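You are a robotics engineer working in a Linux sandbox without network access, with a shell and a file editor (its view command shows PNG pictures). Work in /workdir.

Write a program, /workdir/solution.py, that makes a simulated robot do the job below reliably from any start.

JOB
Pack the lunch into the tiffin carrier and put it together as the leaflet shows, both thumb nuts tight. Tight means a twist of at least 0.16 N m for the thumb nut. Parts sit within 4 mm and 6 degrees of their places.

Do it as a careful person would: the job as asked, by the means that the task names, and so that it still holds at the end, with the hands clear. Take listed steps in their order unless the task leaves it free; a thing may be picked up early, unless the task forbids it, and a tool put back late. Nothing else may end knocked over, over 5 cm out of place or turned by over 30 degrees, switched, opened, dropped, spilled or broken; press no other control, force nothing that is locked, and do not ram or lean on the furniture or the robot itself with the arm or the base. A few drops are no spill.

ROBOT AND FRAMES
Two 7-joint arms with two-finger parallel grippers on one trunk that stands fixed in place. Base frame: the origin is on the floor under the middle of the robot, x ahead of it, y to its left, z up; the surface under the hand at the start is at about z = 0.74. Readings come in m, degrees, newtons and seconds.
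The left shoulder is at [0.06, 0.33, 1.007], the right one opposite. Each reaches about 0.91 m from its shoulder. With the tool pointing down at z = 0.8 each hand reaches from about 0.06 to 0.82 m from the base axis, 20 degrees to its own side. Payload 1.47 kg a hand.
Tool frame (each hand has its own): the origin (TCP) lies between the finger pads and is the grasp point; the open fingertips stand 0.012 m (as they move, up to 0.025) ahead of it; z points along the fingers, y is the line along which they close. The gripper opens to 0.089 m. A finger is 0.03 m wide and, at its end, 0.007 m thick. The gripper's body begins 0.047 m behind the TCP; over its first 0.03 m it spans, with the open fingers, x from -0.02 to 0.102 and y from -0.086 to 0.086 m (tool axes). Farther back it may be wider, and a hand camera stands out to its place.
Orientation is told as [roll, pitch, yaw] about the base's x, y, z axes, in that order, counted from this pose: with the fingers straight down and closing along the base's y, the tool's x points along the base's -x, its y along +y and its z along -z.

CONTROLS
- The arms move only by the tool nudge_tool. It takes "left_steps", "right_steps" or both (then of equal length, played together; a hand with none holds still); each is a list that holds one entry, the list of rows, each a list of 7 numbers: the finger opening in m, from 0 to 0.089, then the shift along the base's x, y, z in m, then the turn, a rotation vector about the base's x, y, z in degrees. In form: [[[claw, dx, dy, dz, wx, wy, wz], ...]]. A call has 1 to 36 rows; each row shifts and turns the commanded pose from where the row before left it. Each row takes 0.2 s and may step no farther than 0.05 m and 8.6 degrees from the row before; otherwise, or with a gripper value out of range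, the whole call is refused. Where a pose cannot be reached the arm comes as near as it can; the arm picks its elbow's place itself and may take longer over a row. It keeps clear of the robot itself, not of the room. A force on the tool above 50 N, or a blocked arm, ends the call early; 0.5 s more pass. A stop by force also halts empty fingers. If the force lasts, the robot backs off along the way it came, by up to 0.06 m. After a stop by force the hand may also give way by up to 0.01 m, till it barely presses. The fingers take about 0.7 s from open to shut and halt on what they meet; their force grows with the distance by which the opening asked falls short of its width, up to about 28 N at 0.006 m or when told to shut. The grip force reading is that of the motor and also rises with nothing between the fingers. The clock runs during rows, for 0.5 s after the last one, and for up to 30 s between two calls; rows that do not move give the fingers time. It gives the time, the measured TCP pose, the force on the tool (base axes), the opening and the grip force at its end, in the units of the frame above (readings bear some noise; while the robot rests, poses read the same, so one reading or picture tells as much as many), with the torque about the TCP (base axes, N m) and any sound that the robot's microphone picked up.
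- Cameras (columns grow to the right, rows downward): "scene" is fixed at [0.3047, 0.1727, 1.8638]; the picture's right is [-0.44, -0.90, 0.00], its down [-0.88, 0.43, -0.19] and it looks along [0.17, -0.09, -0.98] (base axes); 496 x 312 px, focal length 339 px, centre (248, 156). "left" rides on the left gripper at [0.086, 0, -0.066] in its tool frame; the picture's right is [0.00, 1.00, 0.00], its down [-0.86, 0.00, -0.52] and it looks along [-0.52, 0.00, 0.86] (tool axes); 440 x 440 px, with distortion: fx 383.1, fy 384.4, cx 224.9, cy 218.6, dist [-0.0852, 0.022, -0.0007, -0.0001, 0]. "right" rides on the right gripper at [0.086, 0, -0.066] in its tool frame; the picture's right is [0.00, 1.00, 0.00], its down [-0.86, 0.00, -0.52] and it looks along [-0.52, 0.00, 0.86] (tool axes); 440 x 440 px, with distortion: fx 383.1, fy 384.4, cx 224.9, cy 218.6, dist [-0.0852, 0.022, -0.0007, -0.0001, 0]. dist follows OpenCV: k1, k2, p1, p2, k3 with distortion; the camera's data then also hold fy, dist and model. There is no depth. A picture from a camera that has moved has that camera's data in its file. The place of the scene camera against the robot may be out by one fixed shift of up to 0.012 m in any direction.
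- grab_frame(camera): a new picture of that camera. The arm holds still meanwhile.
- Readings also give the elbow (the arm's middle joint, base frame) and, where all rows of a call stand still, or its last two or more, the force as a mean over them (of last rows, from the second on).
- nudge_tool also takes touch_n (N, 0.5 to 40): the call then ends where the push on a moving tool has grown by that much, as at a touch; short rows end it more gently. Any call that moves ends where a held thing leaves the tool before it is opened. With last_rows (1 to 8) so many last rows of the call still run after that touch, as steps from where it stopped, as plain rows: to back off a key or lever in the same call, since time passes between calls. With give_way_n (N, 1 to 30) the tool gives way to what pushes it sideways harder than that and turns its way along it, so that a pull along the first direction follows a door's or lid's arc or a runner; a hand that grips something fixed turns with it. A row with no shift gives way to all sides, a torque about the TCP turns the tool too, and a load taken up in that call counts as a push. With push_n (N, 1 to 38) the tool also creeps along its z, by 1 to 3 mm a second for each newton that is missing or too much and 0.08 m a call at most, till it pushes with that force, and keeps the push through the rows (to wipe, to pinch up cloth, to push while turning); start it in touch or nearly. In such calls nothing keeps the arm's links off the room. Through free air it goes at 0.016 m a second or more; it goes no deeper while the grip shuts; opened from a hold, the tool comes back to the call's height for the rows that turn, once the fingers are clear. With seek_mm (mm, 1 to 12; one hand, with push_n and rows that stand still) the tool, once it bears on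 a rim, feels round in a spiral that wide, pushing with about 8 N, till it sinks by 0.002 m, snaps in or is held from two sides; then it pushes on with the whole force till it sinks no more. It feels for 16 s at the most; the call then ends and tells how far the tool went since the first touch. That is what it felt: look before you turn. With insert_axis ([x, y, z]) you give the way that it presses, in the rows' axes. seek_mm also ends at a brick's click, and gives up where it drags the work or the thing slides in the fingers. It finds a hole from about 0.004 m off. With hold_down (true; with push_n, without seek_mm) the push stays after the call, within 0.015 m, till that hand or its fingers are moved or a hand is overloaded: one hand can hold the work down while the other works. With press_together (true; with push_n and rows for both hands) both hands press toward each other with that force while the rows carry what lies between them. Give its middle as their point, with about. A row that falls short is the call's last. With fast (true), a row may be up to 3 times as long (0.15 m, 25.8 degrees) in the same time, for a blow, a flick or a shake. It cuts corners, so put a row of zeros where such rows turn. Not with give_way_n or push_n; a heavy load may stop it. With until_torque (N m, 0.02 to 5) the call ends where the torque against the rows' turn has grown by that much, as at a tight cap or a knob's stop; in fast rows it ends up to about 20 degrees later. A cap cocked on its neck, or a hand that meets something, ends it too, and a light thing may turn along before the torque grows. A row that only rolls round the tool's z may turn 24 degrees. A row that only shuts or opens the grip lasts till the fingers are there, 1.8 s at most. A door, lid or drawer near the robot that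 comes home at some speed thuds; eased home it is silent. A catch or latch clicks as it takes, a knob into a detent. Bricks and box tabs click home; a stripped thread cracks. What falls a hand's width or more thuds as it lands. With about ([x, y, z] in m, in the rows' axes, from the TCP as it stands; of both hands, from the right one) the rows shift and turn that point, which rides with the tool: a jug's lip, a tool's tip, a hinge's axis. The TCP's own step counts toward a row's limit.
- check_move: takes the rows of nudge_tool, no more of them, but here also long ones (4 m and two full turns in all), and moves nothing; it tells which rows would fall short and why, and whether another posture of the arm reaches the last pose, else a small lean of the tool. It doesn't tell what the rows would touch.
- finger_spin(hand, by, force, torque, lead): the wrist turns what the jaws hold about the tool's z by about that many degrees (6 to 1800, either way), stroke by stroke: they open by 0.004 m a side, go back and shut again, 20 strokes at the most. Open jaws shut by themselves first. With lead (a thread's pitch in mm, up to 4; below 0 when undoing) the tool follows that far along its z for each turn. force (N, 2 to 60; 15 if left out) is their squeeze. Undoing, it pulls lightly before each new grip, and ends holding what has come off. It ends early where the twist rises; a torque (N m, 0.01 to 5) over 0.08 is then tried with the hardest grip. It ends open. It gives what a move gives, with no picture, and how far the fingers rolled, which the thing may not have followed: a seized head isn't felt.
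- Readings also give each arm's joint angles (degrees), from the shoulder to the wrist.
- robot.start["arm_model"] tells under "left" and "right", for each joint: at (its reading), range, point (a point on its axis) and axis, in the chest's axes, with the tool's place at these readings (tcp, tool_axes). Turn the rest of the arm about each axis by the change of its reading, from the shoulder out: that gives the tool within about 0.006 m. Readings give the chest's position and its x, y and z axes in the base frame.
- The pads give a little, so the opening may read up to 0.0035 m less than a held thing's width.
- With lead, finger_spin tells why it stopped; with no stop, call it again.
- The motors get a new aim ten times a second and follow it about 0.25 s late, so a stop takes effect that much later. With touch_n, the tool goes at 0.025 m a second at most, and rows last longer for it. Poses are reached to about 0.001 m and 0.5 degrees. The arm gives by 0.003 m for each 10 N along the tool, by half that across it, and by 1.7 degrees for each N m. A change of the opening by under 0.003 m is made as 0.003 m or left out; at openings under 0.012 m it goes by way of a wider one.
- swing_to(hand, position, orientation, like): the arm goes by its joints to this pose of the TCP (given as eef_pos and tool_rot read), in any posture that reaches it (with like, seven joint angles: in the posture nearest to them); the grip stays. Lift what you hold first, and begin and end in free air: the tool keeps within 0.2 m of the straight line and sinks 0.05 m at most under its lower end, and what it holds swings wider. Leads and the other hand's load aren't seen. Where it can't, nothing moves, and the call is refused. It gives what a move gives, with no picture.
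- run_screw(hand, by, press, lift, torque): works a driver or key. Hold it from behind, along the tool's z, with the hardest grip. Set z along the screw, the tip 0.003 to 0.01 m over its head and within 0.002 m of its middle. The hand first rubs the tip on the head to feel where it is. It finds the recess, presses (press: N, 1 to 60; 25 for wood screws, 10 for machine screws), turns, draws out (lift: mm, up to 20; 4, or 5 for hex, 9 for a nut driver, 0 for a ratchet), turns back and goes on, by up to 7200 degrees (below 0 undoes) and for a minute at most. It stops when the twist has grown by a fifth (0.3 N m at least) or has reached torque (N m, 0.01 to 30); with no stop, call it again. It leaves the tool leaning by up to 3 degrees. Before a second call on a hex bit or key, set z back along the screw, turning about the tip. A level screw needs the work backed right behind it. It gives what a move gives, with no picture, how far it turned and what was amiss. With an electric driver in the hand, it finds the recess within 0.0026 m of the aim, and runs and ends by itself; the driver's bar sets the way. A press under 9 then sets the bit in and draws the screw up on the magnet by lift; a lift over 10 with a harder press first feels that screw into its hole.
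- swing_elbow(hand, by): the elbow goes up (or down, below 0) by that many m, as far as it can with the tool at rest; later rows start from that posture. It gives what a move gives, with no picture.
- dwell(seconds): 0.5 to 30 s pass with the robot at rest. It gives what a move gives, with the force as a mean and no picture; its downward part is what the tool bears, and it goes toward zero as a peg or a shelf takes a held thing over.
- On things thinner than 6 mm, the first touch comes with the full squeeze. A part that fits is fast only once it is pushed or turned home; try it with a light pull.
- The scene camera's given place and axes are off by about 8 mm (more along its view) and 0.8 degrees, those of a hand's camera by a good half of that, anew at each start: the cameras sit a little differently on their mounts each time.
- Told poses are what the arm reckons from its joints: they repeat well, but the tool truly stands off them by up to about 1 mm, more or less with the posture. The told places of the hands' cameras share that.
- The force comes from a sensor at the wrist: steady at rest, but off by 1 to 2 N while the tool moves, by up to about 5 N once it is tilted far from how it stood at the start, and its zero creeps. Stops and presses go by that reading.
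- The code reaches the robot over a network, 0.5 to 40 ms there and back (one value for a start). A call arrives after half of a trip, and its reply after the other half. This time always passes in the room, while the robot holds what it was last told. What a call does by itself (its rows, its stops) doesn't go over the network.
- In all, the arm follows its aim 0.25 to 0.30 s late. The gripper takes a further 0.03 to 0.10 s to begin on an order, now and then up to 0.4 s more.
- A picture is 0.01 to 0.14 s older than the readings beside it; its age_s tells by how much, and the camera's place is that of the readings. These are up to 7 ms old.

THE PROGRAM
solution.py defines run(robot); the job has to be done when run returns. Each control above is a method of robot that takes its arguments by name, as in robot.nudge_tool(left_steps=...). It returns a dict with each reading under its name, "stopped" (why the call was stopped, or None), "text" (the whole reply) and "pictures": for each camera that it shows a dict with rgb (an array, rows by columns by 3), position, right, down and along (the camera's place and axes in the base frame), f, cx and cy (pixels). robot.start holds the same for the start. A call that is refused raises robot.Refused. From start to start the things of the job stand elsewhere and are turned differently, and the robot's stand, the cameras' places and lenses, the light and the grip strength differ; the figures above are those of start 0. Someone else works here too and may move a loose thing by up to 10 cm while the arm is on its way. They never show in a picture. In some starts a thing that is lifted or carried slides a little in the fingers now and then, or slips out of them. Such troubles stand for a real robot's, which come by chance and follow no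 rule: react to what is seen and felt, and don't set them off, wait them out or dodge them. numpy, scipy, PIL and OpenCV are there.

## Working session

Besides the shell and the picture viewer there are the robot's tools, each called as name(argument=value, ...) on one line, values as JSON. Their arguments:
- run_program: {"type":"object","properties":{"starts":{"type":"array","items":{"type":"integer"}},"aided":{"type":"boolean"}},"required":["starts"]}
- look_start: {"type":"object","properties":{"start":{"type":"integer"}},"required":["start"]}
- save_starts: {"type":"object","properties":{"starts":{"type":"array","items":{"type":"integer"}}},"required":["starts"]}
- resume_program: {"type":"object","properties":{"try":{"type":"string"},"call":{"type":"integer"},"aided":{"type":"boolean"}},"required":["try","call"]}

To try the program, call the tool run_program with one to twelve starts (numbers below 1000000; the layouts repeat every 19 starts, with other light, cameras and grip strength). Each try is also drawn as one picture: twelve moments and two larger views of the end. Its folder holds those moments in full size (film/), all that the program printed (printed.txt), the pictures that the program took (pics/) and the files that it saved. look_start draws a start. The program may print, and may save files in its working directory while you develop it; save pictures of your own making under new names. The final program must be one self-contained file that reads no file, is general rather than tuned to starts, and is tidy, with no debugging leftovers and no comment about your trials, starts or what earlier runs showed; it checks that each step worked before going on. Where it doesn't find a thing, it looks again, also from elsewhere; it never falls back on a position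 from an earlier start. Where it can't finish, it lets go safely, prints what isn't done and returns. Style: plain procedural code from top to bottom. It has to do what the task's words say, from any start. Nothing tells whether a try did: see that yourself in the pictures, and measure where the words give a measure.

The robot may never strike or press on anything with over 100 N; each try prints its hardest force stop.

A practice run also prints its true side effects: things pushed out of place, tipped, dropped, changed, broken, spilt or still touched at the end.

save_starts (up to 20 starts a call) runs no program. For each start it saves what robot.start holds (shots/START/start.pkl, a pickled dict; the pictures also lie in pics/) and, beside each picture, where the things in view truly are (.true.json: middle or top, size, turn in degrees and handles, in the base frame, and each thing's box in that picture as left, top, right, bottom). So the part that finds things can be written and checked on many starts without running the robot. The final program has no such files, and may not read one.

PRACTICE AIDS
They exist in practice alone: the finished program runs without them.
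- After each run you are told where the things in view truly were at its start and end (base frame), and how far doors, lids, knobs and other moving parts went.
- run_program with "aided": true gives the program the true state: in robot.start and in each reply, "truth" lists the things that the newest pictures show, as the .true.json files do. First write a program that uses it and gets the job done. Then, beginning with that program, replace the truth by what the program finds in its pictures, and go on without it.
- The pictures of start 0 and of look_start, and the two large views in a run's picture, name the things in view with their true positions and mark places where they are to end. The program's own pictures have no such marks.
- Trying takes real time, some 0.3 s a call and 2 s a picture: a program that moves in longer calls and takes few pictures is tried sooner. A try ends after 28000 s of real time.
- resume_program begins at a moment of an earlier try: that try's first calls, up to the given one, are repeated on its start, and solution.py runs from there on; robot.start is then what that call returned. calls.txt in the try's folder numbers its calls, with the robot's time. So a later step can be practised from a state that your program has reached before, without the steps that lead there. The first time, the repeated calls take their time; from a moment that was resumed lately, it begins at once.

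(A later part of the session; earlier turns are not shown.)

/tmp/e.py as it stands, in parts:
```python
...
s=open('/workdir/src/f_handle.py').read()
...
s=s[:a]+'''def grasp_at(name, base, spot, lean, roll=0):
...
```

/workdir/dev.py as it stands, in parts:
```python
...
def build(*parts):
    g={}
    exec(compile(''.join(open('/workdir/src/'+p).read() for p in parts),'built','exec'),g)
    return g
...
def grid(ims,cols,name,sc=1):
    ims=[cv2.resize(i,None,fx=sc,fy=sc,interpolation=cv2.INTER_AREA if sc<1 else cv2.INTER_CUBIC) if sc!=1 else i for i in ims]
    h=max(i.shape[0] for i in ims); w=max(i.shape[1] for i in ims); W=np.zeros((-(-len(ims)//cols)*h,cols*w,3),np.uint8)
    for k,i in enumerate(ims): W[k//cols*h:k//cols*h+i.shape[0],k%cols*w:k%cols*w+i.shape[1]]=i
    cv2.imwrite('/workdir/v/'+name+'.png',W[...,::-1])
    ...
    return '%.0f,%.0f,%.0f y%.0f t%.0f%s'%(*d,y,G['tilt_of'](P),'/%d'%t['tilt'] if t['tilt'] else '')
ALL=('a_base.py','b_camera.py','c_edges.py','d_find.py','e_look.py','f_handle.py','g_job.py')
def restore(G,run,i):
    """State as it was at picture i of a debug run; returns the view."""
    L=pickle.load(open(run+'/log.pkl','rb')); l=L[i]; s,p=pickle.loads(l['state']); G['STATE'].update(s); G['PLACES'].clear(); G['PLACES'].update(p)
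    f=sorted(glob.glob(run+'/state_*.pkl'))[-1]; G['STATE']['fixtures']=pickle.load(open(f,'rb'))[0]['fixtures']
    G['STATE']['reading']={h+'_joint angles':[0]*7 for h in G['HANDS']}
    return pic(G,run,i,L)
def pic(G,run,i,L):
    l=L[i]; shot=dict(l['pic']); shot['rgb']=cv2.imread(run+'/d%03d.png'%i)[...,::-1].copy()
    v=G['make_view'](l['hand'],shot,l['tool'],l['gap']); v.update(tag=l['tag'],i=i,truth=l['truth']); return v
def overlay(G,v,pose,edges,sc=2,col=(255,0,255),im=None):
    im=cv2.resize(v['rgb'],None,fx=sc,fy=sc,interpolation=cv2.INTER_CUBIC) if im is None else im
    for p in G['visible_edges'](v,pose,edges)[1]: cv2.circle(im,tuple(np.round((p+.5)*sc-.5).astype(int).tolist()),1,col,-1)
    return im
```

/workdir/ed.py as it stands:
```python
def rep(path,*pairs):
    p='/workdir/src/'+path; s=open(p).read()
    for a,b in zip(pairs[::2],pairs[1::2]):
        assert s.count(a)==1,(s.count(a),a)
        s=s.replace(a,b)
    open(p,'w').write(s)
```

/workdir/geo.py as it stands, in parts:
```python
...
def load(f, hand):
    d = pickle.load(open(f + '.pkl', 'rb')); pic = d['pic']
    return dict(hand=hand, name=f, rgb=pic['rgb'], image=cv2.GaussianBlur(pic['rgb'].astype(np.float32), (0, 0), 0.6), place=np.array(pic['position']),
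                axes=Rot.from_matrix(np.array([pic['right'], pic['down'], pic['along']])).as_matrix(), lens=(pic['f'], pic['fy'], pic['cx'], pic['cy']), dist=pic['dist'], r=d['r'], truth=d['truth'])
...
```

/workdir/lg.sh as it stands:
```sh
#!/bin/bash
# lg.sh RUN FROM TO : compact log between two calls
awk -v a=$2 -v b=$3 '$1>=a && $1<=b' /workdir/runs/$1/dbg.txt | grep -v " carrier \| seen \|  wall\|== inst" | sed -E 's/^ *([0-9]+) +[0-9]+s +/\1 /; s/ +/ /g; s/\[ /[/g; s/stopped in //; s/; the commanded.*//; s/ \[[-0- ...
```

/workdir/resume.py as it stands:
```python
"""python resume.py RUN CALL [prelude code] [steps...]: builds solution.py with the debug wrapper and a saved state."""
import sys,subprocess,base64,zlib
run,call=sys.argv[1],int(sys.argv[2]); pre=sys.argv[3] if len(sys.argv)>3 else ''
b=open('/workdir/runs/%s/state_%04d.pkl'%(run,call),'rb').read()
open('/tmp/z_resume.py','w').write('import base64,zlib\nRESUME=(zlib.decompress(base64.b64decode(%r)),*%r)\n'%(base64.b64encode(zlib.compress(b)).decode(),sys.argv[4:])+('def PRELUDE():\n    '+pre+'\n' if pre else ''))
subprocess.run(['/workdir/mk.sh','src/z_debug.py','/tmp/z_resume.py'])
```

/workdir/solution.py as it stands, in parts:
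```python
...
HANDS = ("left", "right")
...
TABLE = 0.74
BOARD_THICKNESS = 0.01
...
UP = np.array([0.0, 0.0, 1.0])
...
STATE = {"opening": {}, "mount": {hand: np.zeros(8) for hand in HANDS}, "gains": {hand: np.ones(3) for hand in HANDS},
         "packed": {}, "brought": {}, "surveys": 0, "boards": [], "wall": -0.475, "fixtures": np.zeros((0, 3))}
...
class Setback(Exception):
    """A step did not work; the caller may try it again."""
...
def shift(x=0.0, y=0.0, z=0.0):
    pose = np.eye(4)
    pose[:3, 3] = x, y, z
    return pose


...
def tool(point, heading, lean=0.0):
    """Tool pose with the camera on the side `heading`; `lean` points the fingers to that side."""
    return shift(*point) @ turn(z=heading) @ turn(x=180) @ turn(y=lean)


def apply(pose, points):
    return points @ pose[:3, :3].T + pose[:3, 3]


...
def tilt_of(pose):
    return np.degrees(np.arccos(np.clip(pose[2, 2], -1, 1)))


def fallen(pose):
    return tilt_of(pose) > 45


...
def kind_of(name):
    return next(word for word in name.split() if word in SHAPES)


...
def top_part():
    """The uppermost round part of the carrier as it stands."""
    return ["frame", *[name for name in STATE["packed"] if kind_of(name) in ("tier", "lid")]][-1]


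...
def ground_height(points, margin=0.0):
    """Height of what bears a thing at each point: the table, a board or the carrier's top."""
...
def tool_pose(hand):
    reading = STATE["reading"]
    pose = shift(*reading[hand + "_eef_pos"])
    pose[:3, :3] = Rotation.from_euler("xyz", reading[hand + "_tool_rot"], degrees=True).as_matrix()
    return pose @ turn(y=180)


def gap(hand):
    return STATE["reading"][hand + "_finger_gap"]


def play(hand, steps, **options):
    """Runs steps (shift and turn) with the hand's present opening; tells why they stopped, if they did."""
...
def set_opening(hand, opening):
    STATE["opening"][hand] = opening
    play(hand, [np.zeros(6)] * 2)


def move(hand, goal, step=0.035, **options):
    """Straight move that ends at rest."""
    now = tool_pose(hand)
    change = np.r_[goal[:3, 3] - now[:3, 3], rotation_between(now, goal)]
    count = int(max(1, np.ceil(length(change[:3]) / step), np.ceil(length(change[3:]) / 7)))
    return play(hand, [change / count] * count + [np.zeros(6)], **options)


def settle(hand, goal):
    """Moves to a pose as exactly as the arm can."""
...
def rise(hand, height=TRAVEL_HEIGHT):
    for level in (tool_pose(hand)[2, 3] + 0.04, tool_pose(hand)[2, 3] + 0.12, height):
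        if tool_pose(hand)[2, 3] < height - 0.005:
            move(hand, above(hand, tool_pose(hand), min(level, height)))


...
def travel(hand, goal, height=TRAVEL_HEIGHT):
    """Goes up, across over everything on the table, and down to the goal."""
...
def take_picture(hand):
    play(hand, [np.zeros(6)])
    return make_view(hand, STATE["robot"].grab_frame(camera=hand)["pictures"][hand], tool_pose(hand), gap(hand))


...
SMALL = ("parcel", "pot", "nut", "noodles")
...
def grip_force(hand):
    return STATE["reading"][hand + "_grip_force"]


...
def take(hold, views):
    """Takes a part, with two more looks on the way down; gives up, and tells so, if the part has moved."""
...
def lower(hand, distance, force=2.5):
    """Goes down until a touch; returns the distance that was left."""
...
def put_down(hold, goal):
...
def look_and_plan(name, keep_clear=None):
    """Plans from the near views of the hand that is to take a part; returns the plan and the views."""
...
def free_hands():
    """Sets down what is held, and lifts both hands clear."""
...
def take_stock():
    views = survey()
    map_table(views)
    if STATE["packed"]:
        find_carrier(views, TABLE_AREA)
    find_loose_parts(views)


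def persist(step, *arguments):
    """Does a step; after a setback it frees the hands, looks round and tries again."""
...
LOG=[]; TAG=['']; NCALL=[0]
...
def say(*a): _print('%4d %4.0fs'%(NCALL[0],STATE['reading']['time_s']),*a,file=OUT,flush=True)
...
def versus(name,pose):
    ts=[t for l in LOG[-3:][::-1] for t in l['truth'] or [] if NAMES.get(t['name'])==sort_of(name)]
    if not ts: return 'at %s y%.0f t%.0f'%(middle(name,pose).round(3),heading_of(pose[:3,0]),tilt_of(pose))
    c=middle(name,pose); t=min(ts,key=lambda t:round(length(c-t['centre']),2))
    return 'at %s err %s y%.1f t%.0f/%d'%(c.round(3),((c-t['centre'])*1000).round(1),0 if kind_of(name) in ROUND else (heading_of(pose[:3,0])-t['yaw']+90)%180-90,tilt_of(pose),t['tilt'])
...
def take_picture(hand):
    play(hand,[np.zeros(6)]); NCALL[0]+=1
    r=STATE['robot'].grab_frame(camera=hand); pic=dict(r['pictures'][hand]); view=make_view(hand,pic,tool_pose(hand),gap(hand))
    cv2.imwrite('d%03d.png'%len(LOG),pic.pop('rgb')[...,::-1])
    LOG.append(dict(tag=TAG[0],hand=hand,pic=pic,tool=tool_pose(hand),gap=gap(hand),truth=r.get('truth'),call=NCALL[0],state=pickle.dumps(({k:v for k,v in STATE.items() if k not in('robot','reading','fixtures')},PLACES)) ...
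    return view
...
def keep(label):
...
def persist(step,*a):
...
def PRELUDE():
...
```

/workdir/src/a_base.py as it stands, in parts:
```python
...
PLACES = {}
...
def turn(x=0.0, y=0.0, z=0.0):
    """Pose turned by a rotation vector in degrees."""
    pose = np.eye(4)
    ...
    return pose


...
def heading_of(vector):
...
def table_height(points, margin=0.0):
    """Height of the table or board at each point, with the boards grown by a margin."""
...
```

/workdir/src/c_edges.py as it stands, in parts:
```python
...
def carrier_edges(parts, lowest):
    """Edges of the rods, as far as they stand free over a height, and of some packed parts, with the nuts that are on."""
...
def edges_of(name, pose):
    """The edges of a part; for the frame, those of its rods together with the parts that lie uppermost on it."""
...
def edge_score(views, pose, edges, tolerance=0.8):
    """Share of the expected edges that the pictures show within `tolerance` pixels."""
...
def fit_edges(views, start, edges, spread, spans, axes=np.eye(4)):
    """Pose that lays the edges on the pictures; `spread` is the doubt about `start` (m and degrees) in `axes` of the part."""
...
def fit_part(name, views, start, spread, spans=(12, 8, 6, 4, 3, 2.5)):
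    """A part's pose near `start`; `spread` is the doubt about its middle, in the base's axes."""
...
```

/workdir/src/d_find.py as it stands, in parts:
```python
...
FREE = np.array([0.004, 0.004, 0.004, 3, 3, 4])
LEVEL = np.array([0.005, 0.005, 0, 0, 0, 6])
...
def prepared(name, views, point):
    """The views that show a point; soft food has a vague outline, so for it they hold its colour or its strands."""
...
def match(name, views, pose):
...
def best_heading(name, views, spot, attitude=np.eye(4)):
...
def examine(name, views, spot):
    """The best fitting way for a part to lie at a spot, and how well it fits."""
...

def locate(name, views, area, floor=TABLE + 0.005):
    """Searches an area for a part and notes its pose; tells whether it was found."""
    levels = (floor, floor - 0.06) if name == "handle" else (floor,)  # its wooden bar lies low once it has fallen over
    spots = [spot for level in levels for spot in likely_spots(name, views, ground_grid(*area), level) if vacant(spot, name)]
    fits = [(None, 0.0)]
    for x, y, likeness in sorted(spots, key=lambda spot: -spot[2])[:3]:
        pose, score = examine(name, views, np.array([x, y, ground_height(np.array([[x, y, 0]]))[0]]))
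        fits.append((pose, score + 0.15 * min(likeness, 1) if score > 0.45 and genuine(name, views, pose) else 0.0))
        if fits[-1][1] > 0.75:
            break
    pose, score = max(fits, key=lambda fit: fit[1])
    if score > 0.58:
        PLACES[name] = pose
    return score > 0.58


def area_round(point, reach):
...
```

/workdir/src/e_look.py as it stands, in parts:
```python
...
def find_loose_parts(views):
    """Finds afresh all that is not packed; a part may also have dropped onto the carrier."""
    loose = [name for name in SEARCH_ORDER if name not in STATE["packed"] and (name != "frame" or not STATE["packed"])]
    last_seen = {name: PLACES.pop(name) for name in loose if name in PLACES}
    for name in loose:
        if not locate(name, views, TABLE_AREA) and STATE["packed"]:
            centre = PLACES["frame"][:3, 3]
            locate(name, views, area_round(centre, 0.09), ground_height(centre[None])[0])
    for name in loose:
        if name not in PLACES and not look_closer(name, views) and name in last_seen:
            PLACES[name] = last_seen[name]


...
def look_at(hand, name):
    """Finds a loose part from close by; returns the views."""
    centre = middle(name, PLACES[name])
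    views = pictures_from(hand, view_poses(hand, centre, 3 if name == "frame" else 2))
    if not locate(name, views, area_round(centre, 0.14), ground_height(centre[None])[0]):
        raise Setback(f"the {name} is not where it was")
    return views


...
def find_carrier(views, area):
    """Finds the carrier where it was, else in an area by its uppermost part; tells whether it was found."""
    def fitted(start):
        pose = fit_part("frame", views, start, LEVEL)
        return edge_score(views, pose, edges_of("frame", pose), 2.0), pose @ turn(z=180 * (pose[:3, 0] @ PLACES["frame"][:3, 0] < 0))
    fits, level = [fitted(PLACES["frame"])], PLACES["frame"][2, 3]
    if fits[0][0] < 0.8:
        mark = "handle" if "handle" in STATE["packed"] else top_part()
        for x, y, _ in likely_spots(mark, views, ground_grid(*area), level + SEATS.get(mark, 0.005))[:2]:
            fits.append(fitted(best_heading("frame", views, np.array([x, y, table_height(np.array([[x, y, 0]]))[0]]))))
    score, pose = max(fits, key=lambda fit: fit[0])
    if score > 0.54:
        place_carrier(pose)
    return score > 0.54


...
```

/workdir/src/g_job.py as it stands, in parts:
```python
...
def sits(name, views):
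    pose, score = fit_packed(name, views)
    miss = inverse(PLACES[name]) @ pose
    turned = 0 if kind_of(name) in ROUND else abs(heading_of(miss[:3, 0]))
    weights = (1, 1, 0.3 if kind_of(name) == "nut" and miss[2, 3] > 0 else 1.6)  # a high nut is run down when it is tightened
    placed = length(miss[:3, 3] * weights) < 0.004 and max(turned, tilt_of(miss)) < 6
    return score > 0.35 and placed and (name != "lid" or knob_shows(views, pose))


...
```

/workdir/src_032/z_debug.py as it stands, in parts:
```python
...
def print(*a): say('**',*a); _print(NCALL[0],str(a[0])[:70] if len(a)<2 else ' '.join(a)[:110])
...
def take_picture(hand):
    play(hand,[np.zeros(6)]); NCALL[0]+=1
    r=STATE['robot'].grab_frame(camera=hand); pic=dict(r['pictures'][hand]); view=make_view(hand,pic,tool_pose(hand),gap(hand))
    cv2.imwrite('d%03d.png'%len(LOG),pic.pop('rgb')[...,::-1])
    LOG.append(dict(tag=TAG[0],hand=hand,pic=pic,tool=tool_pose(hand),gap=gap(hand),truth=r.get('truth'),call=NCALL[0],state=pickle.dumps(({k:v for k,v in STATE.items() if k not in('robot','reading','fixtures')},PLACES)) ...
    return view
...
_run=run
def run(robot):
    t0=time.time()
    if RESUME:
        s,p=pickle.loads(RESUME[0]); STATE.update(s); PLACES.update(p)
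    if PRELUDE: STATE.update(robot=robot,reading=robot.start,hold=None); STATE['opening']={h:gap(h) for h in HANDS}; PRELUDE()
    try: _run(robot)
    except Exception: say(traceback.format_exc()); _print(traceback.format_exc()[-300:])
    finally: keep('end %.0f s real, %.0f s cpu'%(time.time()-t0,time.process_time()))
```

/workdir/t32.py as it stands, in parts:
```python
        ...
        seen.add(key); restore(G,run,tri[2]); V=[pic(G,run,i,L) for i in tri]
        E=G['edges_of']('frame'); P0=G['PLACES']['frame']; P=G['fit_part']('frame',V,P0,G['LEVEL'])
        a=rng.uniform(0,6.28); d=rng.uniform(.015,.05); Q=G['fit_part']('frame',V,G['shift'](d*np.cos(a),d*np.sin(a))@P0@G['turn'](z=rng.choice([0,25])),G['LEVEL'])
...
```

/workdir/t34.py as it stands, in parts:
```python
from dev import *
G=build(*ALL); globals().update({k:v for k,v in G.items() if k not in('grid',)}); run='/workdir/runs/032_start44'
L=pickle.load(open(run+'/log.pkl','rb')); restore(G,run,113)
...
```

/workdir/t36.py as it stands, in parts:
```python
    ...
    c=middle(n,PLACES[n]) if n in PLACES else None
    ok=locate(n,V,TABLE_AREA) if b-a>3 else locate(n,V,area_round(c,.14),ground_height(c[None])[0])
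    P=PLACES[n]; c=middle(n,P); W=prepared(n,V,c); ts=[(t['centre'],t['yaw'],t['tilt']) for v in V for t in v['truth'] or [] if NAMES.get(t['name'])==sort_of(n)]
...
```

View /workdir/v/a.png

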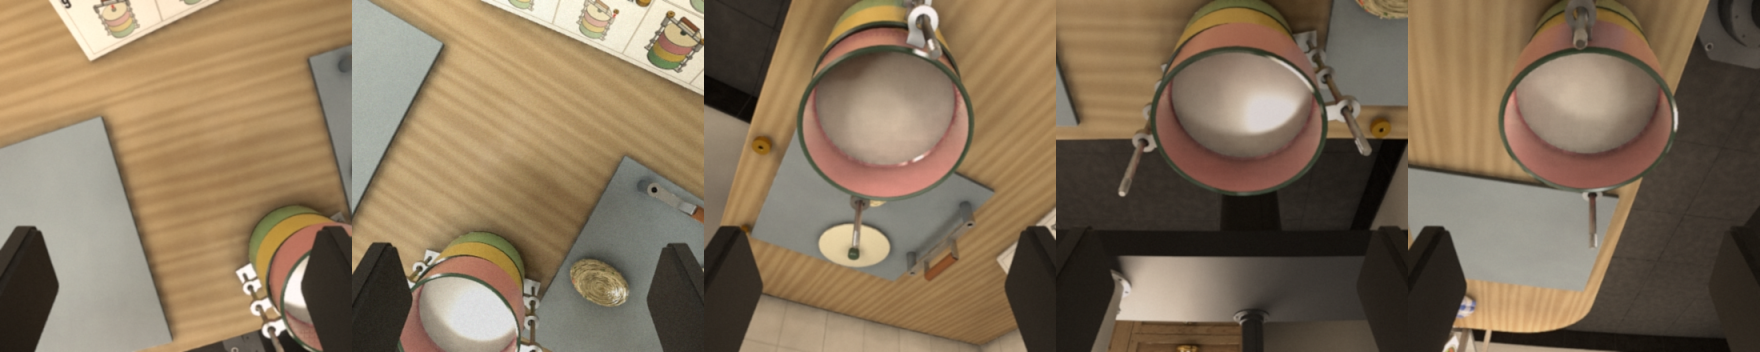

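```bash
cd /workdir && sed -e "s/E=G\['edges_of'\]('frame')/E=G['carrier_edges']((),.11)/" -e "s/G\['fit_part'\]('frame',V,P0,G\['LEVEL'\])/G['fit_edges'](V,P0,E,G['LEVEL'],(12,8,6,4,3,2.5))/" -e "s/Q=G\['fit_part'\]('frame',V,\(.*\),G\['LEVEL'\])/Q=G['fit_edges'](V,\1,E,G['LEVEL'],(12,8,6,4,3,2.5))/" -e "s/029_/034_/" t32.py > t32b.py; python t32b.py; python t36.py 034_start44 "pink tier" 0-12 13-15
```

```text
0 8 true min [0.33 0.36 0.38] med [0.69 0.83 0.89] | wrong 8 [0.46 0.49 0.54] [0.17 0.23 0.26]
1 16 true min [0.55 0.71 0.81] med [0.73 0.83 0.88] | wrong 16 [0.3  0.38 0.44] [0.22 0.25 0.32]
4 14 true min [0.6  0.76 0.84] med [0.72 0.83 0.88] | wrong 14 [0.39 0.45 0.52] [0.17 0.23 0.26]
6 13 true min [0.64 0.79 0.85] med [0.72 0.83 0.9 ] | wrong 13 [0.53 0.59 0.65] [0.18 0.22 0.26]
7 13 true min [0.51 0.64 0.79] med [0.65 0.78 0.86] | wrong 13 [0.26 0.37 0.42] [0.16 0.22 0.27]
8 10 true min [0.6  0.78 0.85] med [0.66 0.79 0.88] | wrong 10 [0.39 0.46 0.49] [0.18 0.26 0.31]
9 7 true min [0.56 0.7  0.84] med [0.62 0.78 0.87] | wrong 7 [0.33 0.39 0.48] [0.12 0.15 0.17]
10 10 true min [0.3  0.41 0.54] med [0.43 0.59 0.68] | wrong 10 [0.28 0.36 0.43] [0.17 0.22 0.28]
11 7 true min [0.64 0.73 0.8 ] med [0.82 0.87 0.92] | wrong 7 [0.29 0.39 0.49] [0.17 0.22 0.26]
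12 10 true min [0.65 0.82 0.89] med [0.81 0.91 0.95] | wrong 10 [0.26 0.34 0.41] [0.16 0.22 0.26]
0-12 survey True [0.5457 0.0311 0.8683] y-77 t5 m0.77 ([0.546, 0.032, 0.869], -77.0, 4) 6.5sTraceback (most recent call last):
  File "/workdir/t36.py", line 6, in <module>
    a,b=map(int,r.split('-')); restore(G,run,b); V=[pic(G,run,i,L) for i in range(a,b+1)]; t=time.time()
                               ~~~~~~~^^^^^^^^^
  File "/workdir/dev.py", line 46, in restore
    L=pickle.load(open(run+'/log.pkl','rb')); l=L[i]; s,p=pickle.loads(l['state']); G['STATE'].update(s); G['PLACES'].clear(); G['PLACES'].update(p)
                                                ~^^^
IndexError: list index out of range
```

```bash
cd /workdir && grep -h "confirm \(green\|yellow\|pink\|lid\|handle\)" runs/032_*/dbg.txt runs/029_*/dbg.txt | grep -v "m0\.[012]" | sed -E 's/.*confirm //; s/ seat.*//; s/ tier//' | python -c "
import sys,re,numpy as np
R={}
for l in sys.stdin:
    n=l.split()[0]; R.setdefault(n,[]).append([float(x) for x in re.findall(r'-?\d+\.?\d*',l)])
for n,r in R.items(): r=np.array(r); print(n,len(r),'min',r.min(0),'max',r.max(0))
"; python - <<'E'
from ed import rep
rep('e_look.py','''    """Finds the carrier where it was, else in an area by its uppermost part; tells whether it was found."""
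    def fitted(start):
        pose = fit_part("frame", views, start, LEVEL)
        return edge_score(views, pose, edges_of("frame", pose), 2.0), pose @ turn(z=180 * (pose[:3, 0] @ PLACES["frame"][:3, 0] < 0))
    fits, level = [fitted(PLACES["frame"])], PLACES["frame"][2, 3]
''','''    """Finds the carrier where it was, else in an area by its uppermost part; if that is covered, the rods have to do."""
    def fitted(start):
        for edges, doubt in ((edges_of("frame", start), 0.0), (carrier_edges((), 0.11), 0.18)):
            pose = fit_edges(views, start, edges, LEVEL, (12, 8, 6, 4, 3, 2.5))
            yield edge_score(views, pose, edges, 2.0) - doubt, pose @ turn(z=180 * (pose[:3, 0] @ PLACES["frame"][:3, 0] < 0))
    fits, level = list(fitted(PLACES["frame"])), PLACES["frame"][2, 3]
''','''fits.append(fitted(best_heading("frame", views, np.array([x, y, table_height(np.array([[x, y, 0]]))[0]]))))''',
'''fits += fitted(best_heading("frame", views, np.array([x, y, table_height(np.array([[x, y, 0]]))[0]])))''')
E
```

```text
green 14 min [ 0.8 -1.  -0.7 -1.3  0.   0. ] max [0.9 0.9 1.4 0.3 0.  1. ]
yellow 14 min [ 0.71 -0.8  -1.   -1.1  -0.    0.  ] max [ 0.87  0.5   1.    0.3  -0.    1.  ]
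pink 13 min [ 0.74 -0.5  -1.1  -0.8   0.    0.  ] max [0.84 0.3  1.1  0.4  0.   0.  ]
lid 14 min [ 0.76 -1.1  -1.   -3.5   0.    0.  ] max [0.99 0.7  1.5  0.4  0.   0.  ]
handle 12 min [ 0.74 -0.5  -1.6  -0.5   0.    0.  ] max [0.84 1.3  0.7  0.2  1.   1.  ]
```

```bash
cd /workdir && grep -H "confirm lid" runs/032_*/dbg.txt runs/029_*/dbg.txt | grep "\-[23]\.[0-9]\] " | cut -c1-150; python - <<'E'
from ed import rep
rep('g_job.py','and max(turned, tilt_of(miss)) < 6\n','and max(turned, tilt_of(miss)) < (6 if kind_of(name) in SMALL else 2.5)\n')
import pickle
run='/workdir/runs/032_start44'
L=pickle.load(open(run+'/log.pkl','rb')); s,p=pickle.loads(L[113]['state']); s['fixtures']=pickle.load(open(run+'/state_0591.pkl','rb'))[0]['fixtures']; print(s['brought'].keys())
pickle.dump((s,p),open(run+'/state_0631.pkl','wb'))
rep('z_debug.py','''    if PRELUDE: STATE.update(robot=robot,reading=robot.start,hold=None); STATE['opening']={h:gap(h) for h in HANDS}; PRELUDE()
    try: _run(robot)
''','''    try:
        if PRELUDE: STATE.update(robot=robot,reading=robot.start,hold=None); STATE['opening']={h:gap(h) for h in HANDS}; PRELUDE()
        _run(robot)
''')
E
python resume.py 032_start44 631 "free_hands(); take_stock(); persist(install,'pink tier')"; echo "def _run(robot): pass" >> solution.py
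```

```text
runs/029_start8/dbg.txt:1239 1596s confirm lid m0.94 fit [-0.9 -0.2 -3.5] -0 t0 seat  [-14.9 222.4 137.5] y0.0 t0/0
dict_keys(['green tier', 'parcel 1', 'parcel 2', 'yellow tier', 'red pot', 'blue pot', 'pink tier'])
1983 solution.py
```

resume_program(try="033_start44", call=631, aided=true)

```text
start 44: the program ran to its end; ended at 1514 s after 510 calls; force stops 0; side effects: none; picture: runs/035_start44/film.png
truly, at the start (base frame, m): tiffin frame middle [0.673, 0.101, 0.838], turned -78.0 degrees; green tier middle [0.558, 0.462, 0.776], turned 179.0 degrees; yellow tier middle [0.554, 0.308, 0.776], turned 179.0 degrees; pink tier middle [0.761, 0.47, 0.776], turned 154.0 degrees; sticky rice parcel middle [0.543, -0.412, 0.754], turned -5.0 degrees; dressing pot middle [0.694, -0.131, 0.765], turned 109.0 degrees; sticky rice parcel middle [0.466, 0.094, 0.754], turned 152.0 degrees; peanut pot middle [0.63, -0.385, 0.755], turned -99.0 degrees; noodle salad helping middle [0.62, -0.115, 0.765], turned 90.0 degrees; tiffin lid middle [0.66, -0.28, 0.764], turned 90.0 degrees; carrying handle middle [0.765, -0.18, 0.788], turned 90.0 degrees; thumb nut middle [0.458, -0.148, 0.747], turned -156.0 degrees; thumb nut middle [0.477, -0.349, 0.752], turned 88.0 degrees; lunch board middle [0.64, -0.21, 0.745], turned -90.0 degrees
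truly, at the end (base frame, m): tiffin frame middle [0.545, 0.034, 0.838], turned -78.0 degrees; green tier middle [0.545, 0.033, 0.771], turned 102.0 degrees; yellow tier middle [0.544, 0.034, 0.819], turned 102.0 degrees; pink tier middle [0.548, 0.033, 0.869], turned -78.0 degrees; noodle salad helping middle [0.62, -0.115, 0.765], turned 90.0 degrees; tiffin lid middle [0.66, -0.28, 0.764], turned 90.0 degrees; carrying handle middle [0.765, -0.18, 0.788], turned 90.0 degrees; thumb nut middle [0.458, -0.148, 0.747], turned -156.0 degrees; thumb nut middle [0.477, -0.349, 0.752], turned 88.0 degrees; lunch board middle [0.64, -0.21, 0.745], turned -90.0 degrees; tier board middle [0.636, 0.383, 0.745], turned -91.0 degrees
63 Setback: the carrier is not where it was.
126 Setback: the carrier is not where it was.
189 Setback: the carrier is not where it was.
258 Setback: the pink tier is not where it was.
321 Setback: the carrier is not where it was.
384 Setback: the carrier is not where it was.
447 Setback: the carrier is not where it was.
510 Setback: the carrier is not where it was.
 "solution.py", line 1968, in persist
    keep(step.__name__+str(a)); return _persist(step,*a)
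                                       ~~~~~~~~^^^^^^^^^
  File "solution.py", line 1855, in persist
    raise Setback(f"gave up after {attempt + 1} attempts")
<run_path>.Setback: gave up after 8 attempts
```

```bash
cd /workdir; head -12 runs/035_start44/dbg.txt | cut -c1-150; sed -n 630,631p runs/035_start44/calls.txt; cat > t31.py <<'E'
from dev import *
G=build(*ALL); globals().update({k:v for k,v in G.items() if k not in('grid',)}); run='/workdir/runs/'+sys.argv[1]; call=int(sys.argv[2])
L=pickle.load(open(run+'/log.pkl','rb'))
idx=[i for i,l in enumerate(L) if l['tag']=='carrier' and l['call']<=call][-3:]
restore(G,run,idx[-1])
V=[pic(G,run,i,L) for i in idx]; print(idx,list(G['STATE']['packed']))
P0=PLACES['frame']; ims=[]
for E in (edges_of('frame',P0),carrier_edges((),.11)):
    P=fit_edges(V,P0,E,LEVEL,(12,8,6,4,3,2.5)); print(P0[:3,3],P[:3,3],heading_of(P0[:3,0]),heading_of(P[:3,0]),edge_score(V,P,E,2.))
    ims+=[overlay(G,v,P,E,1) for v in V]
print([(t['name'],t['centre'],t['yaw'],t['tilt']) for t in V[0]['truth'] if t['name'] in('pink tier','tiffin frame')])
grid(ims,3,'a')
E
python t31.py 035_start44 54
```

```text
  44  837s   wall -0.582 missing []
  44  837s == install('pink tier',)
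  54  872s carrier left 16 [0.5456 0.0342 0.74  ] 102.33 m0.39/0.66  [0.6 0.2 0.2] y0.3 t0/0
  54  872s confirm pink tier m0.73 fit [3.2 4.4 2.5] 0 t6 seat  [-2.4  1.2 -2. ] y0.3 t0/6
  63  881s ** Setback: the carrier is not where it was.
 107  926s   wall -0.582 missing []
 117  961s carrier left 35 [0.5458 0.034  0.74  ] 102.27 m0.36/0.65  [ 0.8 -0.   0.2] y0.3 t0/0
 117  961s confirm pink tier m0.75 fit [2.9 4.3 2.8] 0 t6 seat  [-2.2  1.  -2. ] y0.3 t0/6
 126  970s ** Setback: the carrier is not where it was.
 170 1012s   wall -0.582 missing []
 180 1045s carrier left 54 [0.5456 0.034  0.74  ] 102.30 m0.37/0.67  [ 0.6 -0.   0.2] y0.3 t0/0
 180 1045s confirm pink tier m0.75 fit [2.9 4.3 2.5] 0 t6 seat  [-2.4  1.  -2. ] y0.3 t0/6
630 796.0 s swing_to
631 797.5 s nudge_tool
[13, 14, 15] ['green tier', 'parcel 1', 'parcel 2', 'yellow tier', 'red pot', 'blue pot', 'pink tier']
[0.54554594 0.03363175 0.74      ] [0.54576158 0.03429926 0.74      ] 102.65560418611848 102.53019885465346 0.5678449258836944
[0.54554594 0.03363175 0.74      ] [0.54561485 0.03415984 0.74      ] 102.65560418611848 102.33373594330878 0.8375
[('tiffin frame', [0.545, 0.034, 0.838], -78.0, 0), ('pink tier', [0.548, 0.033, 0.869], -78.0, 6)]
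```

```bash
cd /workdir && python t31.py 035_start44 63; ./lg.sh 035_start44 230 260
```

```text
[16, 17, 18] ['green tier', 'parcel 1', 'parcel 2', 'yellow tier', 'red pot', 'blue pot']
[0.54560922 0.03415901 0.74      ] [0.54598862 0.03369533 0.74      ] 102.32814330523365 102.15593661694687 0.40641711229946526
[0.54560922 0.03415901 0.74      ] [0.54576175 0.03387082 0.74      ] 102.32814330523365 102.30470713676907 0.7120743034055728
[('tiffin frame', [0.545, 0.034, 0.838], -78.0, 0), ('pink tier', [0.548, 0.033, 0.869], -78.0, 6)]
233 survey frame [3. 1. 0.] 0 0
233 survey nut 2 [-0. -0. -0.] 84 90
243 confirm pink tier m0.72 fit [2.7 4.1 2.5] 0 t6 seat [-2.3 0.9 -2. ] y0.2 t0/6
258 ** Setback: the pink tier is not where it was.
```

View /workdir/v/a.png

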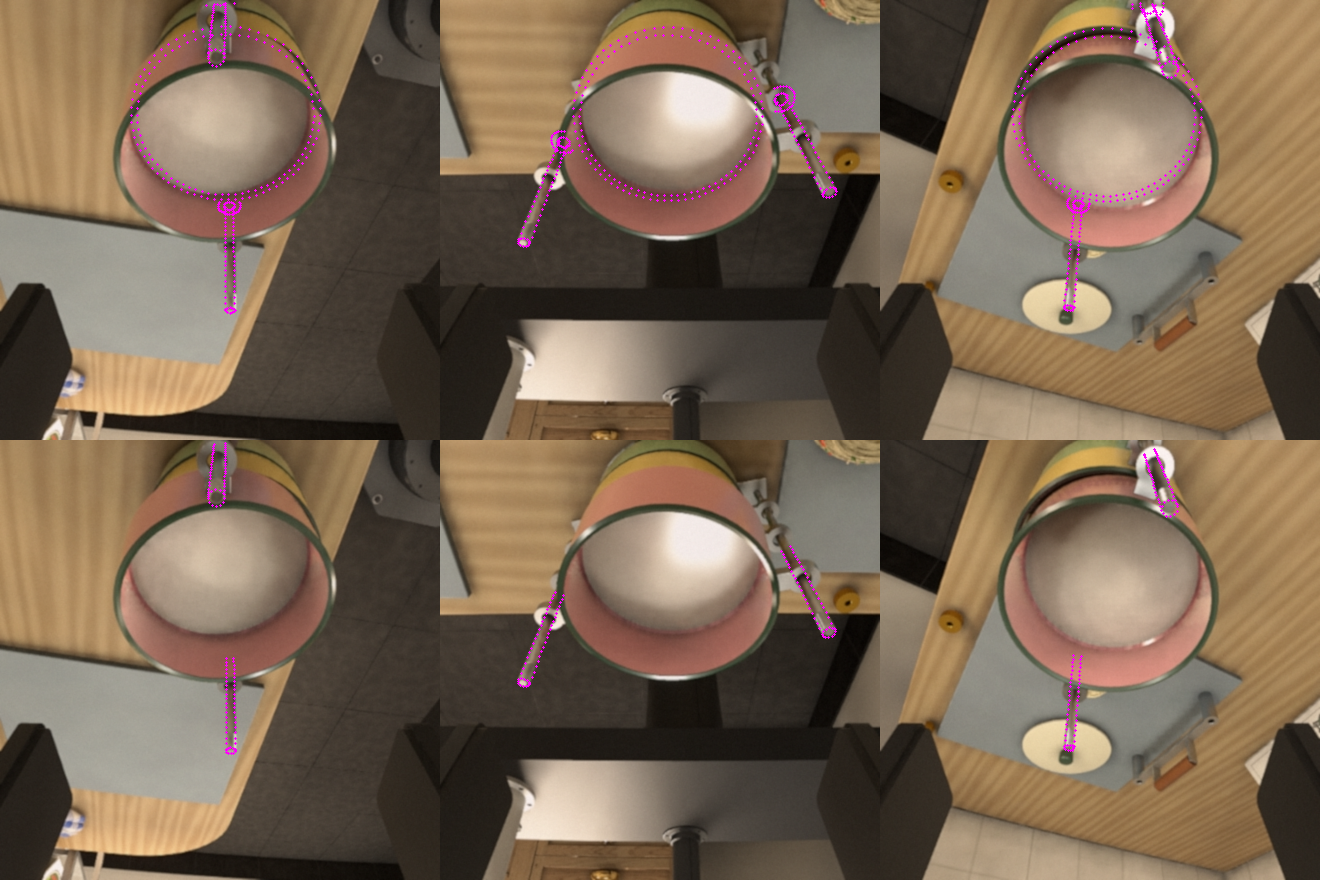

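```bash
cd /workdir && sed -i -e 's/((),.11)/((),.155)/' -e 's/034_/035_/' t32b.py t31.py; python t32b.py | head -7; python t31.py 035_start44 63 | tail -2; python - <<'E'
import pickle
L=pickle.load(open('/workdir/runs/035_start44/log.pkl','rb')); print([i for i,l in enumerate(L) if l['tag'].startswith('look')])
E
python t36.py 035_start44 "pink tier" 76-77
```

```text
0 8 true min [0.24 0.29 0.37] med [0.63 0.78 0.84] | wrong 8 [0.22 0.27 0.31] [0.17 0.24 0.28]
1 16 true min [0.53 0.65 0.78] med [0.65 0.77 0.86] | wrong 16 [0.29 0.38 0.4 ] [0.2  0.26 0.29]
4 14 true min [0.56 0.72 0.78] med [0.65 0.77 0.84] | wrong 14 [0.39 0.45 0.51] [0.17 0.22 0.26]
6 14 true min [0.56 0.68 0.8 ] med [0.63 0.78 0.86] | wrong 14 [0.5  0.6  0.62] [0.18 0.23 0.25]
7 14 true min [0.49 0.65 0.77] med [0.66 0.78 0.86] | wrong 14 [0.26 0.35 0.4 ] [0.17 0.21 0.25]
8 10 true min [0.61 0.78 0.86] med [0.67 0.81 0.89] | wrong 10 [0.26 0.35 0.4 ] [0.19 0.27 0.3 ]
9 7 true min [0.58 0.68 0.81] med [0.62 0.79 0.88] | wrong 7 [0.33 0.4  0.49] [0.12 0.15 0.18]
[0.54560922 0.03415901 0.74      ] [0.54575604 0.03383034 0.74      ] 102.32814330523365 102.25624573443696 0.8333333333333334
[('tiffin frame', [0.545, 0.034, 0.838], -78.0, 0), ('pink tier', [0.548, 0.033, 0.869], -78.0, 6)]
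[76, 77]
76-77 look pink tier False [0.5481 0.0331 0.8696] y102 t7 m0.62 ([0.548, 0.033, 0.869], -78.0, 6) 9.8s
```

```bash
cd /workdir && python - <<'E'
from ed import rep
rep('e_look.py','(carrier_edges((), 0.11), 0.18)','(carrier_edges((), 0.155), 0.16)',
'locate(name, views, area_round(centre, 0.09), ground_height(centre[None])[0])','locate(name, views, area_round(centre, 0.09), footing(name, *centre[:2])[2])',
'''    if not locate(name, views, area_round(centre, 0.14), ground_height(centre[None])[0]):
        raise Setback(f"the {name} is not where it was")
''','''    if not locate(name, views, area_round(centre, 0.14), footing(name, *centre[:2])[2]):
        showing = prepared(name, views, centre)
        pose = fit_part(name, showing, PLACES[name], FREE)
        if match(name, showing, pose) < 0.5:
            raise Setback(f"the {name} is not where it was")
        PLACES[name] = pose
''')
rep('d_find.py','examine(name, views, np.array([x, y, ground_height(np.array([[x, y, 0]]))[0]]))','examine(name, views, footing(name, x, y))',
'''def locate(name,''','''def footing(name, x, y):
    """The point on which a part would rest at a spot; the top tier bears a large one on its rim."""
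    height = ground_height(np.array([[x, y, 0]]))[0]
    on_rim = kind_of(name) not in SMALL and kind_of(top_part()) == "tier" and height > TABLE + BOARD_THICKNESS
    return np.array([x, y, height + 0.043 * on_rim])


def locate(name,''')
E
sed -i 's/ground_height(c\[None\])\[0\]/footing(n,*c[:2])[2]/' t36.py t_reg.py; python t36.py 035_start44 "pink tier" 76-77 0-12
cat > /tmp/pre.py <<'E'
def lay(n,how):
    """practice: put a part into an awkward attitude"""
    hold,_,rest,views=look_and_plan(n,PLACES['frame'][:3,3]); h=hold['hand']
def PRELUDE():
    n='pink tier'; free_hands(); take_stock(); persist(install,n)
    del STATE['packed'][n]; STATE['brought'].pop(n)
    hold,_,rest,views=look_and_plan(n,PLACES['frame'][:3,3]); take(hold,views); put_down(hold,shift(.62,.36,.75)@turn(z=90))
    # overturn: take an ear from above, let it hang, lay it over the other way
    h='left'; look_at(h,n); P=PLACES[n]; P=P if P[1,0]<0 else P@turn(z=180)
    g=tool(apply(P,np.array([.082,0,.056])),heading_of(P[:3,0])); travel(h,shift(z=.05)@g); set_opening(h,.034); settle(h,g); set_opening(h,.02); set_opening(h,0)
    move(h,shift(z=.15)@g,step=.008); g=tool_pose(h); u=P[:3,0]
    move(h,shift(*(-.04*u))@g); play(h,[np.r_[-.05*u+(0,0,-.012),0,0,0]]*1); lower(h,.04)
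    for k in range(5): move(h,shift(*(-.014*u+(0,0,-.0012*k)))@tool_pose(h),step=.005)
    set_opening(h,.05); rise(h); set_opening(h,.089); say('OVERTURNED'); take_stock(); keep('over'); say(versus(n,PLACES[n]))
    persist(install,n)
def _run(robot): pass
E
python resume.py 032_start44 631; cat /tmp/pre.py >> solution.py
```

```text
76-77 look pink tier True [0.5479 0.033  0.8696] y-78 t6 m0.74 ([0.548, 0.033, 0.869], -78.0, 6) 3.5s
0-12 survey True [0.5482 0.0331 0.8698] y102 t7 m0.72 ([0.548, 0.033, 0.869], -78.0, 6) 5.3s
1992 solution.py
```

resume_program(try="033_start44", call=631, aided=true)

```text
start 44: the program ran to its end; ended at 1024 s after 185 calls; force stops 0; side effects: tier pink is still touched; picture: runs/036_start44/film.png
truly, at the start (base frame, m): tiffin frame middle [0.673, 0.101, 0.838], turned -78.0 degrees; green tier middle [0.558, 0.462, 0.776], turned 179.0 degrees; yellow tier middle [0.554, 0.308, 0.776], turned 179.0 degrees; pink tier middle [0.761, 0.47, 0.776], turned 154.0 degrees; sticky rice parcel middle [0.543, -0.412, 0.754], turned -5.0 degrees; dressing pot middle [0.694, -0.131, 0.765], turned 109.0 degrees; sticky rice parcel middle [0.466, 0.094, 0.754], turned 152.0 degrees; peanut pot middle [0.63, -0.385, 0.755], turned -99.0 degrees; noodle salad helping middle [0.62, -0.115, 0.765], turned 90.0 degrees; tiffin lid middle [0.66, -0.28, 0.764], turned 90.0 degrees; carrying handle middle [0.765, -0.18, 0.788], turned 90.0 degrees; thumb nut middle [0.458, -0.148, 0.747], turned -156.0 degrees; thumb nut middle [0.477, -0.349, 0.752], turned 88.0 degrees; lunch board middle [0.64, -0.21, 0.745], turned -90.0 degrees
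truly, at the end (base frame, m): tiffin frame middle [0.545, 0.034, 0.838], turned -77.0 degrees; green tier middle [0.545, 0.034, 0.771], turned 102.0 degrees; yellow tier middle [0.544, 0.035, 0.819], turned 103.0 degrees; pink tier middle [0.626, 0.367, 0.875], turned 83.0 degrees; tiffin lid middle [0.66, -0.28, 0.764], turned 90.0 degrees; carrying handle middle [0.765, -0.18, 0.788], turned 90.0 degrees; tier board middle [0.636, 0.383, 0.745], turned -91.0 degrees; napkin middle [0.823, 0.663, 0.757], its own corners [[0.787, 0.646, 0.741], [0.729, 0.71, 0.752], [0.828, 0.759, 0.741], [0.926, 0.546, 0.741]], 31% lying open
tions)
  File "solution.py", line 1905, in command
    try: s=_command(name,**a)
           ~~~~~~~~^^^^^^^^^^
  File "solution.py", line 249, in command
    raise Setback(f"{name} was refused: {refusal}")
<run_path>.Setback: nudge_tool was refused: row 1 steps farther than a row can; nothing moved
```

```bash
cd /workdir; ./lg.sh 036_start44 0 190; python - <<'E'
s=open('/tmp/pre.py').read()
s=s[s.index('def PRELUDE'):]
a=s.index("    n='pink"); b=s.index("    set_opening(h,.05)")
s=s[:a]+'''    n='pink tier'; h='left'; STATE['brought'].pop(n); free_hands(); PLACES[n]=PLACES['frame']@shift(z=.101)
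    hold,_,rest,views=look_and_plan(n,PLACES['frame'][:3,3]); take(hold,views); put_down(hold,shift(.62,.30,.75)@turn(z=90))
    look_at(h,n); P=PLACES[n]; P=P if P[1,0]<0 else P@turn(z=180); u=P[:3,0]
    g=tool(apply(P,np.array([.082,0,.056])),heading_of(-u)); travel(h,shift(z=.05)@g); set_opening(h,.034); settle(h,g); set_opening(h,.02); set_opening(h,0)
    move(h,shift(*(-.1*u+.14*UP))@g,step=.008); lower(h,.04); g=tool_pose(h); R=g[2,3]-.75-.014
    for a in np.radians(np.arange(85,126,5)): move(h,shift(*(R*(np.cos(a)-.17)*u+R*(np.sin(a)-.988)*UP))@g,step=.005)
'''+s[b:]
open('/tmp/pre.py','w').write(s)
E
python resume.py 032_start44 631; cat /tmp/pre.py >> solution.py
```

```text
54 confirm pink tier m0.74 fit [4.2 3. 2.6] 0 t6 seat [-1.3 2.3 -2. ] y-0.6 t0/6
69 look left pink tier at [0.547 0.032 0.87 ] err [0.2 0.4 0.8] y-0.2 t6/6
77 near pink tier True 22 m0.58 d1.6
84 take left pink tier fit True c0.02 at [0.547 0.032 0.87 ] err [0.3 0.4 1. ] y-0.1 t6/6 gap 0.0057 26.7
87 held 23 moved [-0. 0.6 -0.5] [-0.1 0.1 0.2] m0.83 [0.9 -0.1 -0.4] y-0.3 t0/0
97 lower 10.5 left -0.4 z 0.9548
100 lower 57.3 left 3.0 z 0.9007
115 confirm pink tier m0.76 fit [-0. -0.6 0.1] -0 t0 seat [0.8 0.9 0. ] y0.6 t0/0
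121 look left pink tier at [0.545 0.034 0.867] err [0.2 0.8 0.1] y0.1 t0/0
129 near pink tier True 30 m0.61 d1.9
142 take left pink tier fit True c0.02 at [0.545 0.034 0.867] err [0.2 0.8 0.1] y0.1 t0/0 gap 0.0057 27.3
146 held 31 moved [0.2 -0.1 -0.3] [0.1 -0.2 0.7] m0.77 [-0.2 -0.3 0.3] y-0.1 t0/0
156 lower 29.0 left 4.0 z 0.8091
163 put pink tier [0.62 0.36 0.75]
169 look left pink tier at [0.62 0.359 0.776] err [0.1 0.3 0. ] y-0.1 t0/0
184 refused nudge_tool {'left_steps': [[[0.0, 0.00011815534775301497, 0.049999860392943074, -0.012, 0.0, 0.0, 0.0]]]}
184 Traceback (most recent call last):
184 == end 283 s real, 31 s cpu
1992 solution.py
```

resume_program(try="033_start44", call=631, aided=true)

```text
start 44: the program ran to its end; ended at 1020 s after 178 calls; force stops 0; side effects: none; picture: runs/037_start44/film.png
truly, at the start (base frame, m): tiffin frame middle [0.673, 0.101, 0.838], turned -78.0 degrees; green tier middle [0.558, 0.462, 0.776], turned 179.0 degrees; yellow tier middle [0.554, 0.308, 0.776], turned 179.0 degrees; pink tier middle [0.761, 0.47, 0.776], turned 154.0 degrees; sticky rice parcel middle [0.543, -0.412, 0.754], turned -5.0 degrees; dressing pot middle [0.694, -0.131, 0.765], turned 109.0 degrees; sticky rice parcel middle [0.466, 0.094, 0.754], turned 152.0 degrees; peanut pot middle [0.63, -0.385, 0.755], turned -99.0 degrees; noodle salad helping middle [0.62, -0.115, 0.765], turned 90.0 degrees; tiffin lid middle [0.66, -0.28, 0.764], turned 90.0 degrees; carrying handle middle [0.765, -0.18, 0.788], turned 90.0 degrees; thumb nut middle [0.458, -0.148, 0.747], turned -156.0 degrees; thumb nut middle [0.477, -0.349, 0.752], turned 88.0 degrees; lunch board middle [0.64, -0.21, 0.745], turned -90.0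 degrees
truly, at the end (base frame, m): tiffin frame middle [0.545, 0.034, 0.838], turned -78.0 degrees; green tier middle [0.544, 0.034, 0.771], turned 102.0 degrees; yellow tier middle [0.544, 0.034, 0.819], turned 102.0 degrees; pink tier middle [0.546, 0.034, 0.867], turned 102.0 degrees; noodle salad helping middle [0.62, -0.115, 0.765], turned 90.0 degrees; tiffin lid middle [0.66, -0.28, 0.764], turned 90.0 degrees; carrying handle middle [0.765, -0.18, 0.788], turned 90.0 degrees; thumb nut middle [0.458, -0.148, 0.747], turned -156.0 degrees; thumb nut middle [0.477, -0.349, 0.752], turned 88.0 degrees; lunch board middle [0.64, -0.21, 0.745], turned -90.0 degrees; tier board middle [0.636, 0.383, 0.745], turned -91.0 degrees
```

```bash
cd /workdir; ./lg.sh 037_start44 40 190
```

```text
46 put pink tier [0.62 0.3 0.75]
52 look left pink tier at [0.621 0.3 0.776] err [-0.3 -0.1 0. ] y-0.3 t0/0
60 stop nudge_tool row 8 (left hand): the held thing left the tool
61 lower 40.0 left 15.2 z 0.8265
75 OVERTURNED
115 == over
115 at [0.62 0.311 0.776] err [-0.1 0.3 0. ] y0.0 t0/0
131 look left pink tier at [0.62 0.311 0.776] err [-0.2 0.4 0. ] y0.0 t0/0
139 near pink tier True 26 m0.81 d1.7
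153 take left pink tier fit True c0.06 at [0.62 0.312 0.776] err [-0.1 0.5 0. ] y0.0 t0/0 gap 0.0057 27.3
156 held 27 moved [-0.1 0.2 -0.4] [-0.1 -0. 0.4] m0.84 [0.4 0. -0.2] y-0.3 t0/0
160 lower 10.5 left -0.6 z 0.9532
163 lower 56.3 left 2.6 z 0.8997
178 confirm pink tier m0.75 fit [-0.6 0.3 0.1] 0 t0 seat [-0.5 -0. 0. ] y0.2 t0/0
178 == end 291 s real, 21 s cpu
```

```bash
cd /workdir && python - <<'E'
s=open('/tmp/pre.py').read()
s=s.replace('''    move(h,shift(*(-.1*u+.14*UP))@g,step=.008); lower(h,.04);''','''    for z in (0,.02,.04,.07,.1,.135): move(h,shift(z=z)@g,step=.008); take_picture(h); say(z,gap(h),grip_force(h),len(LOG)-1)
    assert gap(h)>.01
    move(h,shift(*(-.1*u+.135*UP))@g,step=.008); lower(h,.04);''')
open('/tmp/pre.py','w').write(s)
E
python resume.py 032_start44 631; cat /tmp/pre.py >> solution.py
```

```text
1992 solution.py
```

resume_program(try="033_start44", call=631, aided=true)

```text
start 44: the program ran to its end; ended at 805 s after 10 calls; force stops 0; side effects: none; picture: runs/038_start44/film.png
truly, at the start (base frame, m): tiffin frame middle [0.673, 0.101, 0.838], turned -78.0 degrees; green tier middle [0.558, 0.462, 0.776], turned 179.0 degrees; yellow tier middle [0.554, 0.308, 0.776], turned 179.0 degrees; pink tier middle [0.761, 0.47, 0.776], turned 154.0 degrees; sticky rice parcel middle [0.543, -0.412, 0.754], turned -5.0 degrees; dressing pot middle [0.694, -0.131, 0.765], turned 109.0 degrees; sticky rice parcel middle [0.466, 0.094, 0.754], turned 152.0 degrees; peanut pot middle [0.63, -0.385, 0.755], turned -99.0 degrees; noodle salad helping middle [0.62, -0.115, 0.765], turned 90.0 degrees; tiffin lid middle [0.66, -0.28, 0.764], turned 90.0 degrees; carrying handle middle [0.765,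 -0.18, 0.788], turned 90.0 degrees; thumb nut middle [0.458, -0.148, 0.747], turned -156.0 degrees; thumb nut middle [0.477, -0.349, 0.752], turned 88.0 degrees; lunch board middle [0.64, -0.21, 0.745], turned -90.0 degrees
truly, at the end (base frame, m): tiffin frame middle [0.545, 0.034, 0.838], turned -78.0 degrees; green tier middle [0.545, 0.034, 0.771], turned 102.0 degrees; yellow tier middle [0.546, 0.034, 0.819], turned 102.0 degrees; pink tier middle [0.728, 0.168, 0.769], turned 49.0 degrees; dressing pot middle [0.54, 0.061, 0.815], turned -163.0 degrees; peanut pot middle [0.551, 0.006, 0.815], turned 138.0 degrees; noodle salad helping middle [0.62, -0.115, 0.765], turned 90.0 degrees; tiffin lid middle [0.66, -0.28, 0.764], turned 90.0 degrees; carrying handle middle [0.765, -0.18, 0.788], turned 90.0 degrees; thumb nut middle [0.458, -0.148, 0.747], turned -156.0 degrees; lunch board middle [0.64, -0.21, 0.745], turned -90.0 degrees; tier board middle [0.636, 0.383, 0.745], turned -91.0 degrees
ion.py", line 1523, in look_and_plan
    views = look_at(hand, name)
  File "solution.py", line 1926, in g
    try: r=f(*a,**k)
           ~^^^^^^^^
  File "solution.py", line 1093, in look_at
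    raise Setback(f"the {name} is not where it was")
<run_path>.Setback: the pink tier is not where it was
```

```bash
cd /workdir; ./lg.sh 038_start44 40 390
```

```text
(no output)
```

```bash
cd /workdir && python - <<'E'
s=open('/tmp/pre.py').read()
s=s.replace("PLACES[n]=PLACES['frame']@shift(z=.101)","take_stock(); say(versus(n,PLACES[n]))\n    if fallen(PLACES[n]): return persist(install,n)")
open('/tmp/pre.py','w').write(s)
from ed import rep
rep('z_debug.py','traceback.format_exc()[-300:]','traceback.format_exc()[-120:]')
E
python resume.py 032_start44 631; cat /tmp/pre.py >> solution.py
```

```text
1992 solution.py
```

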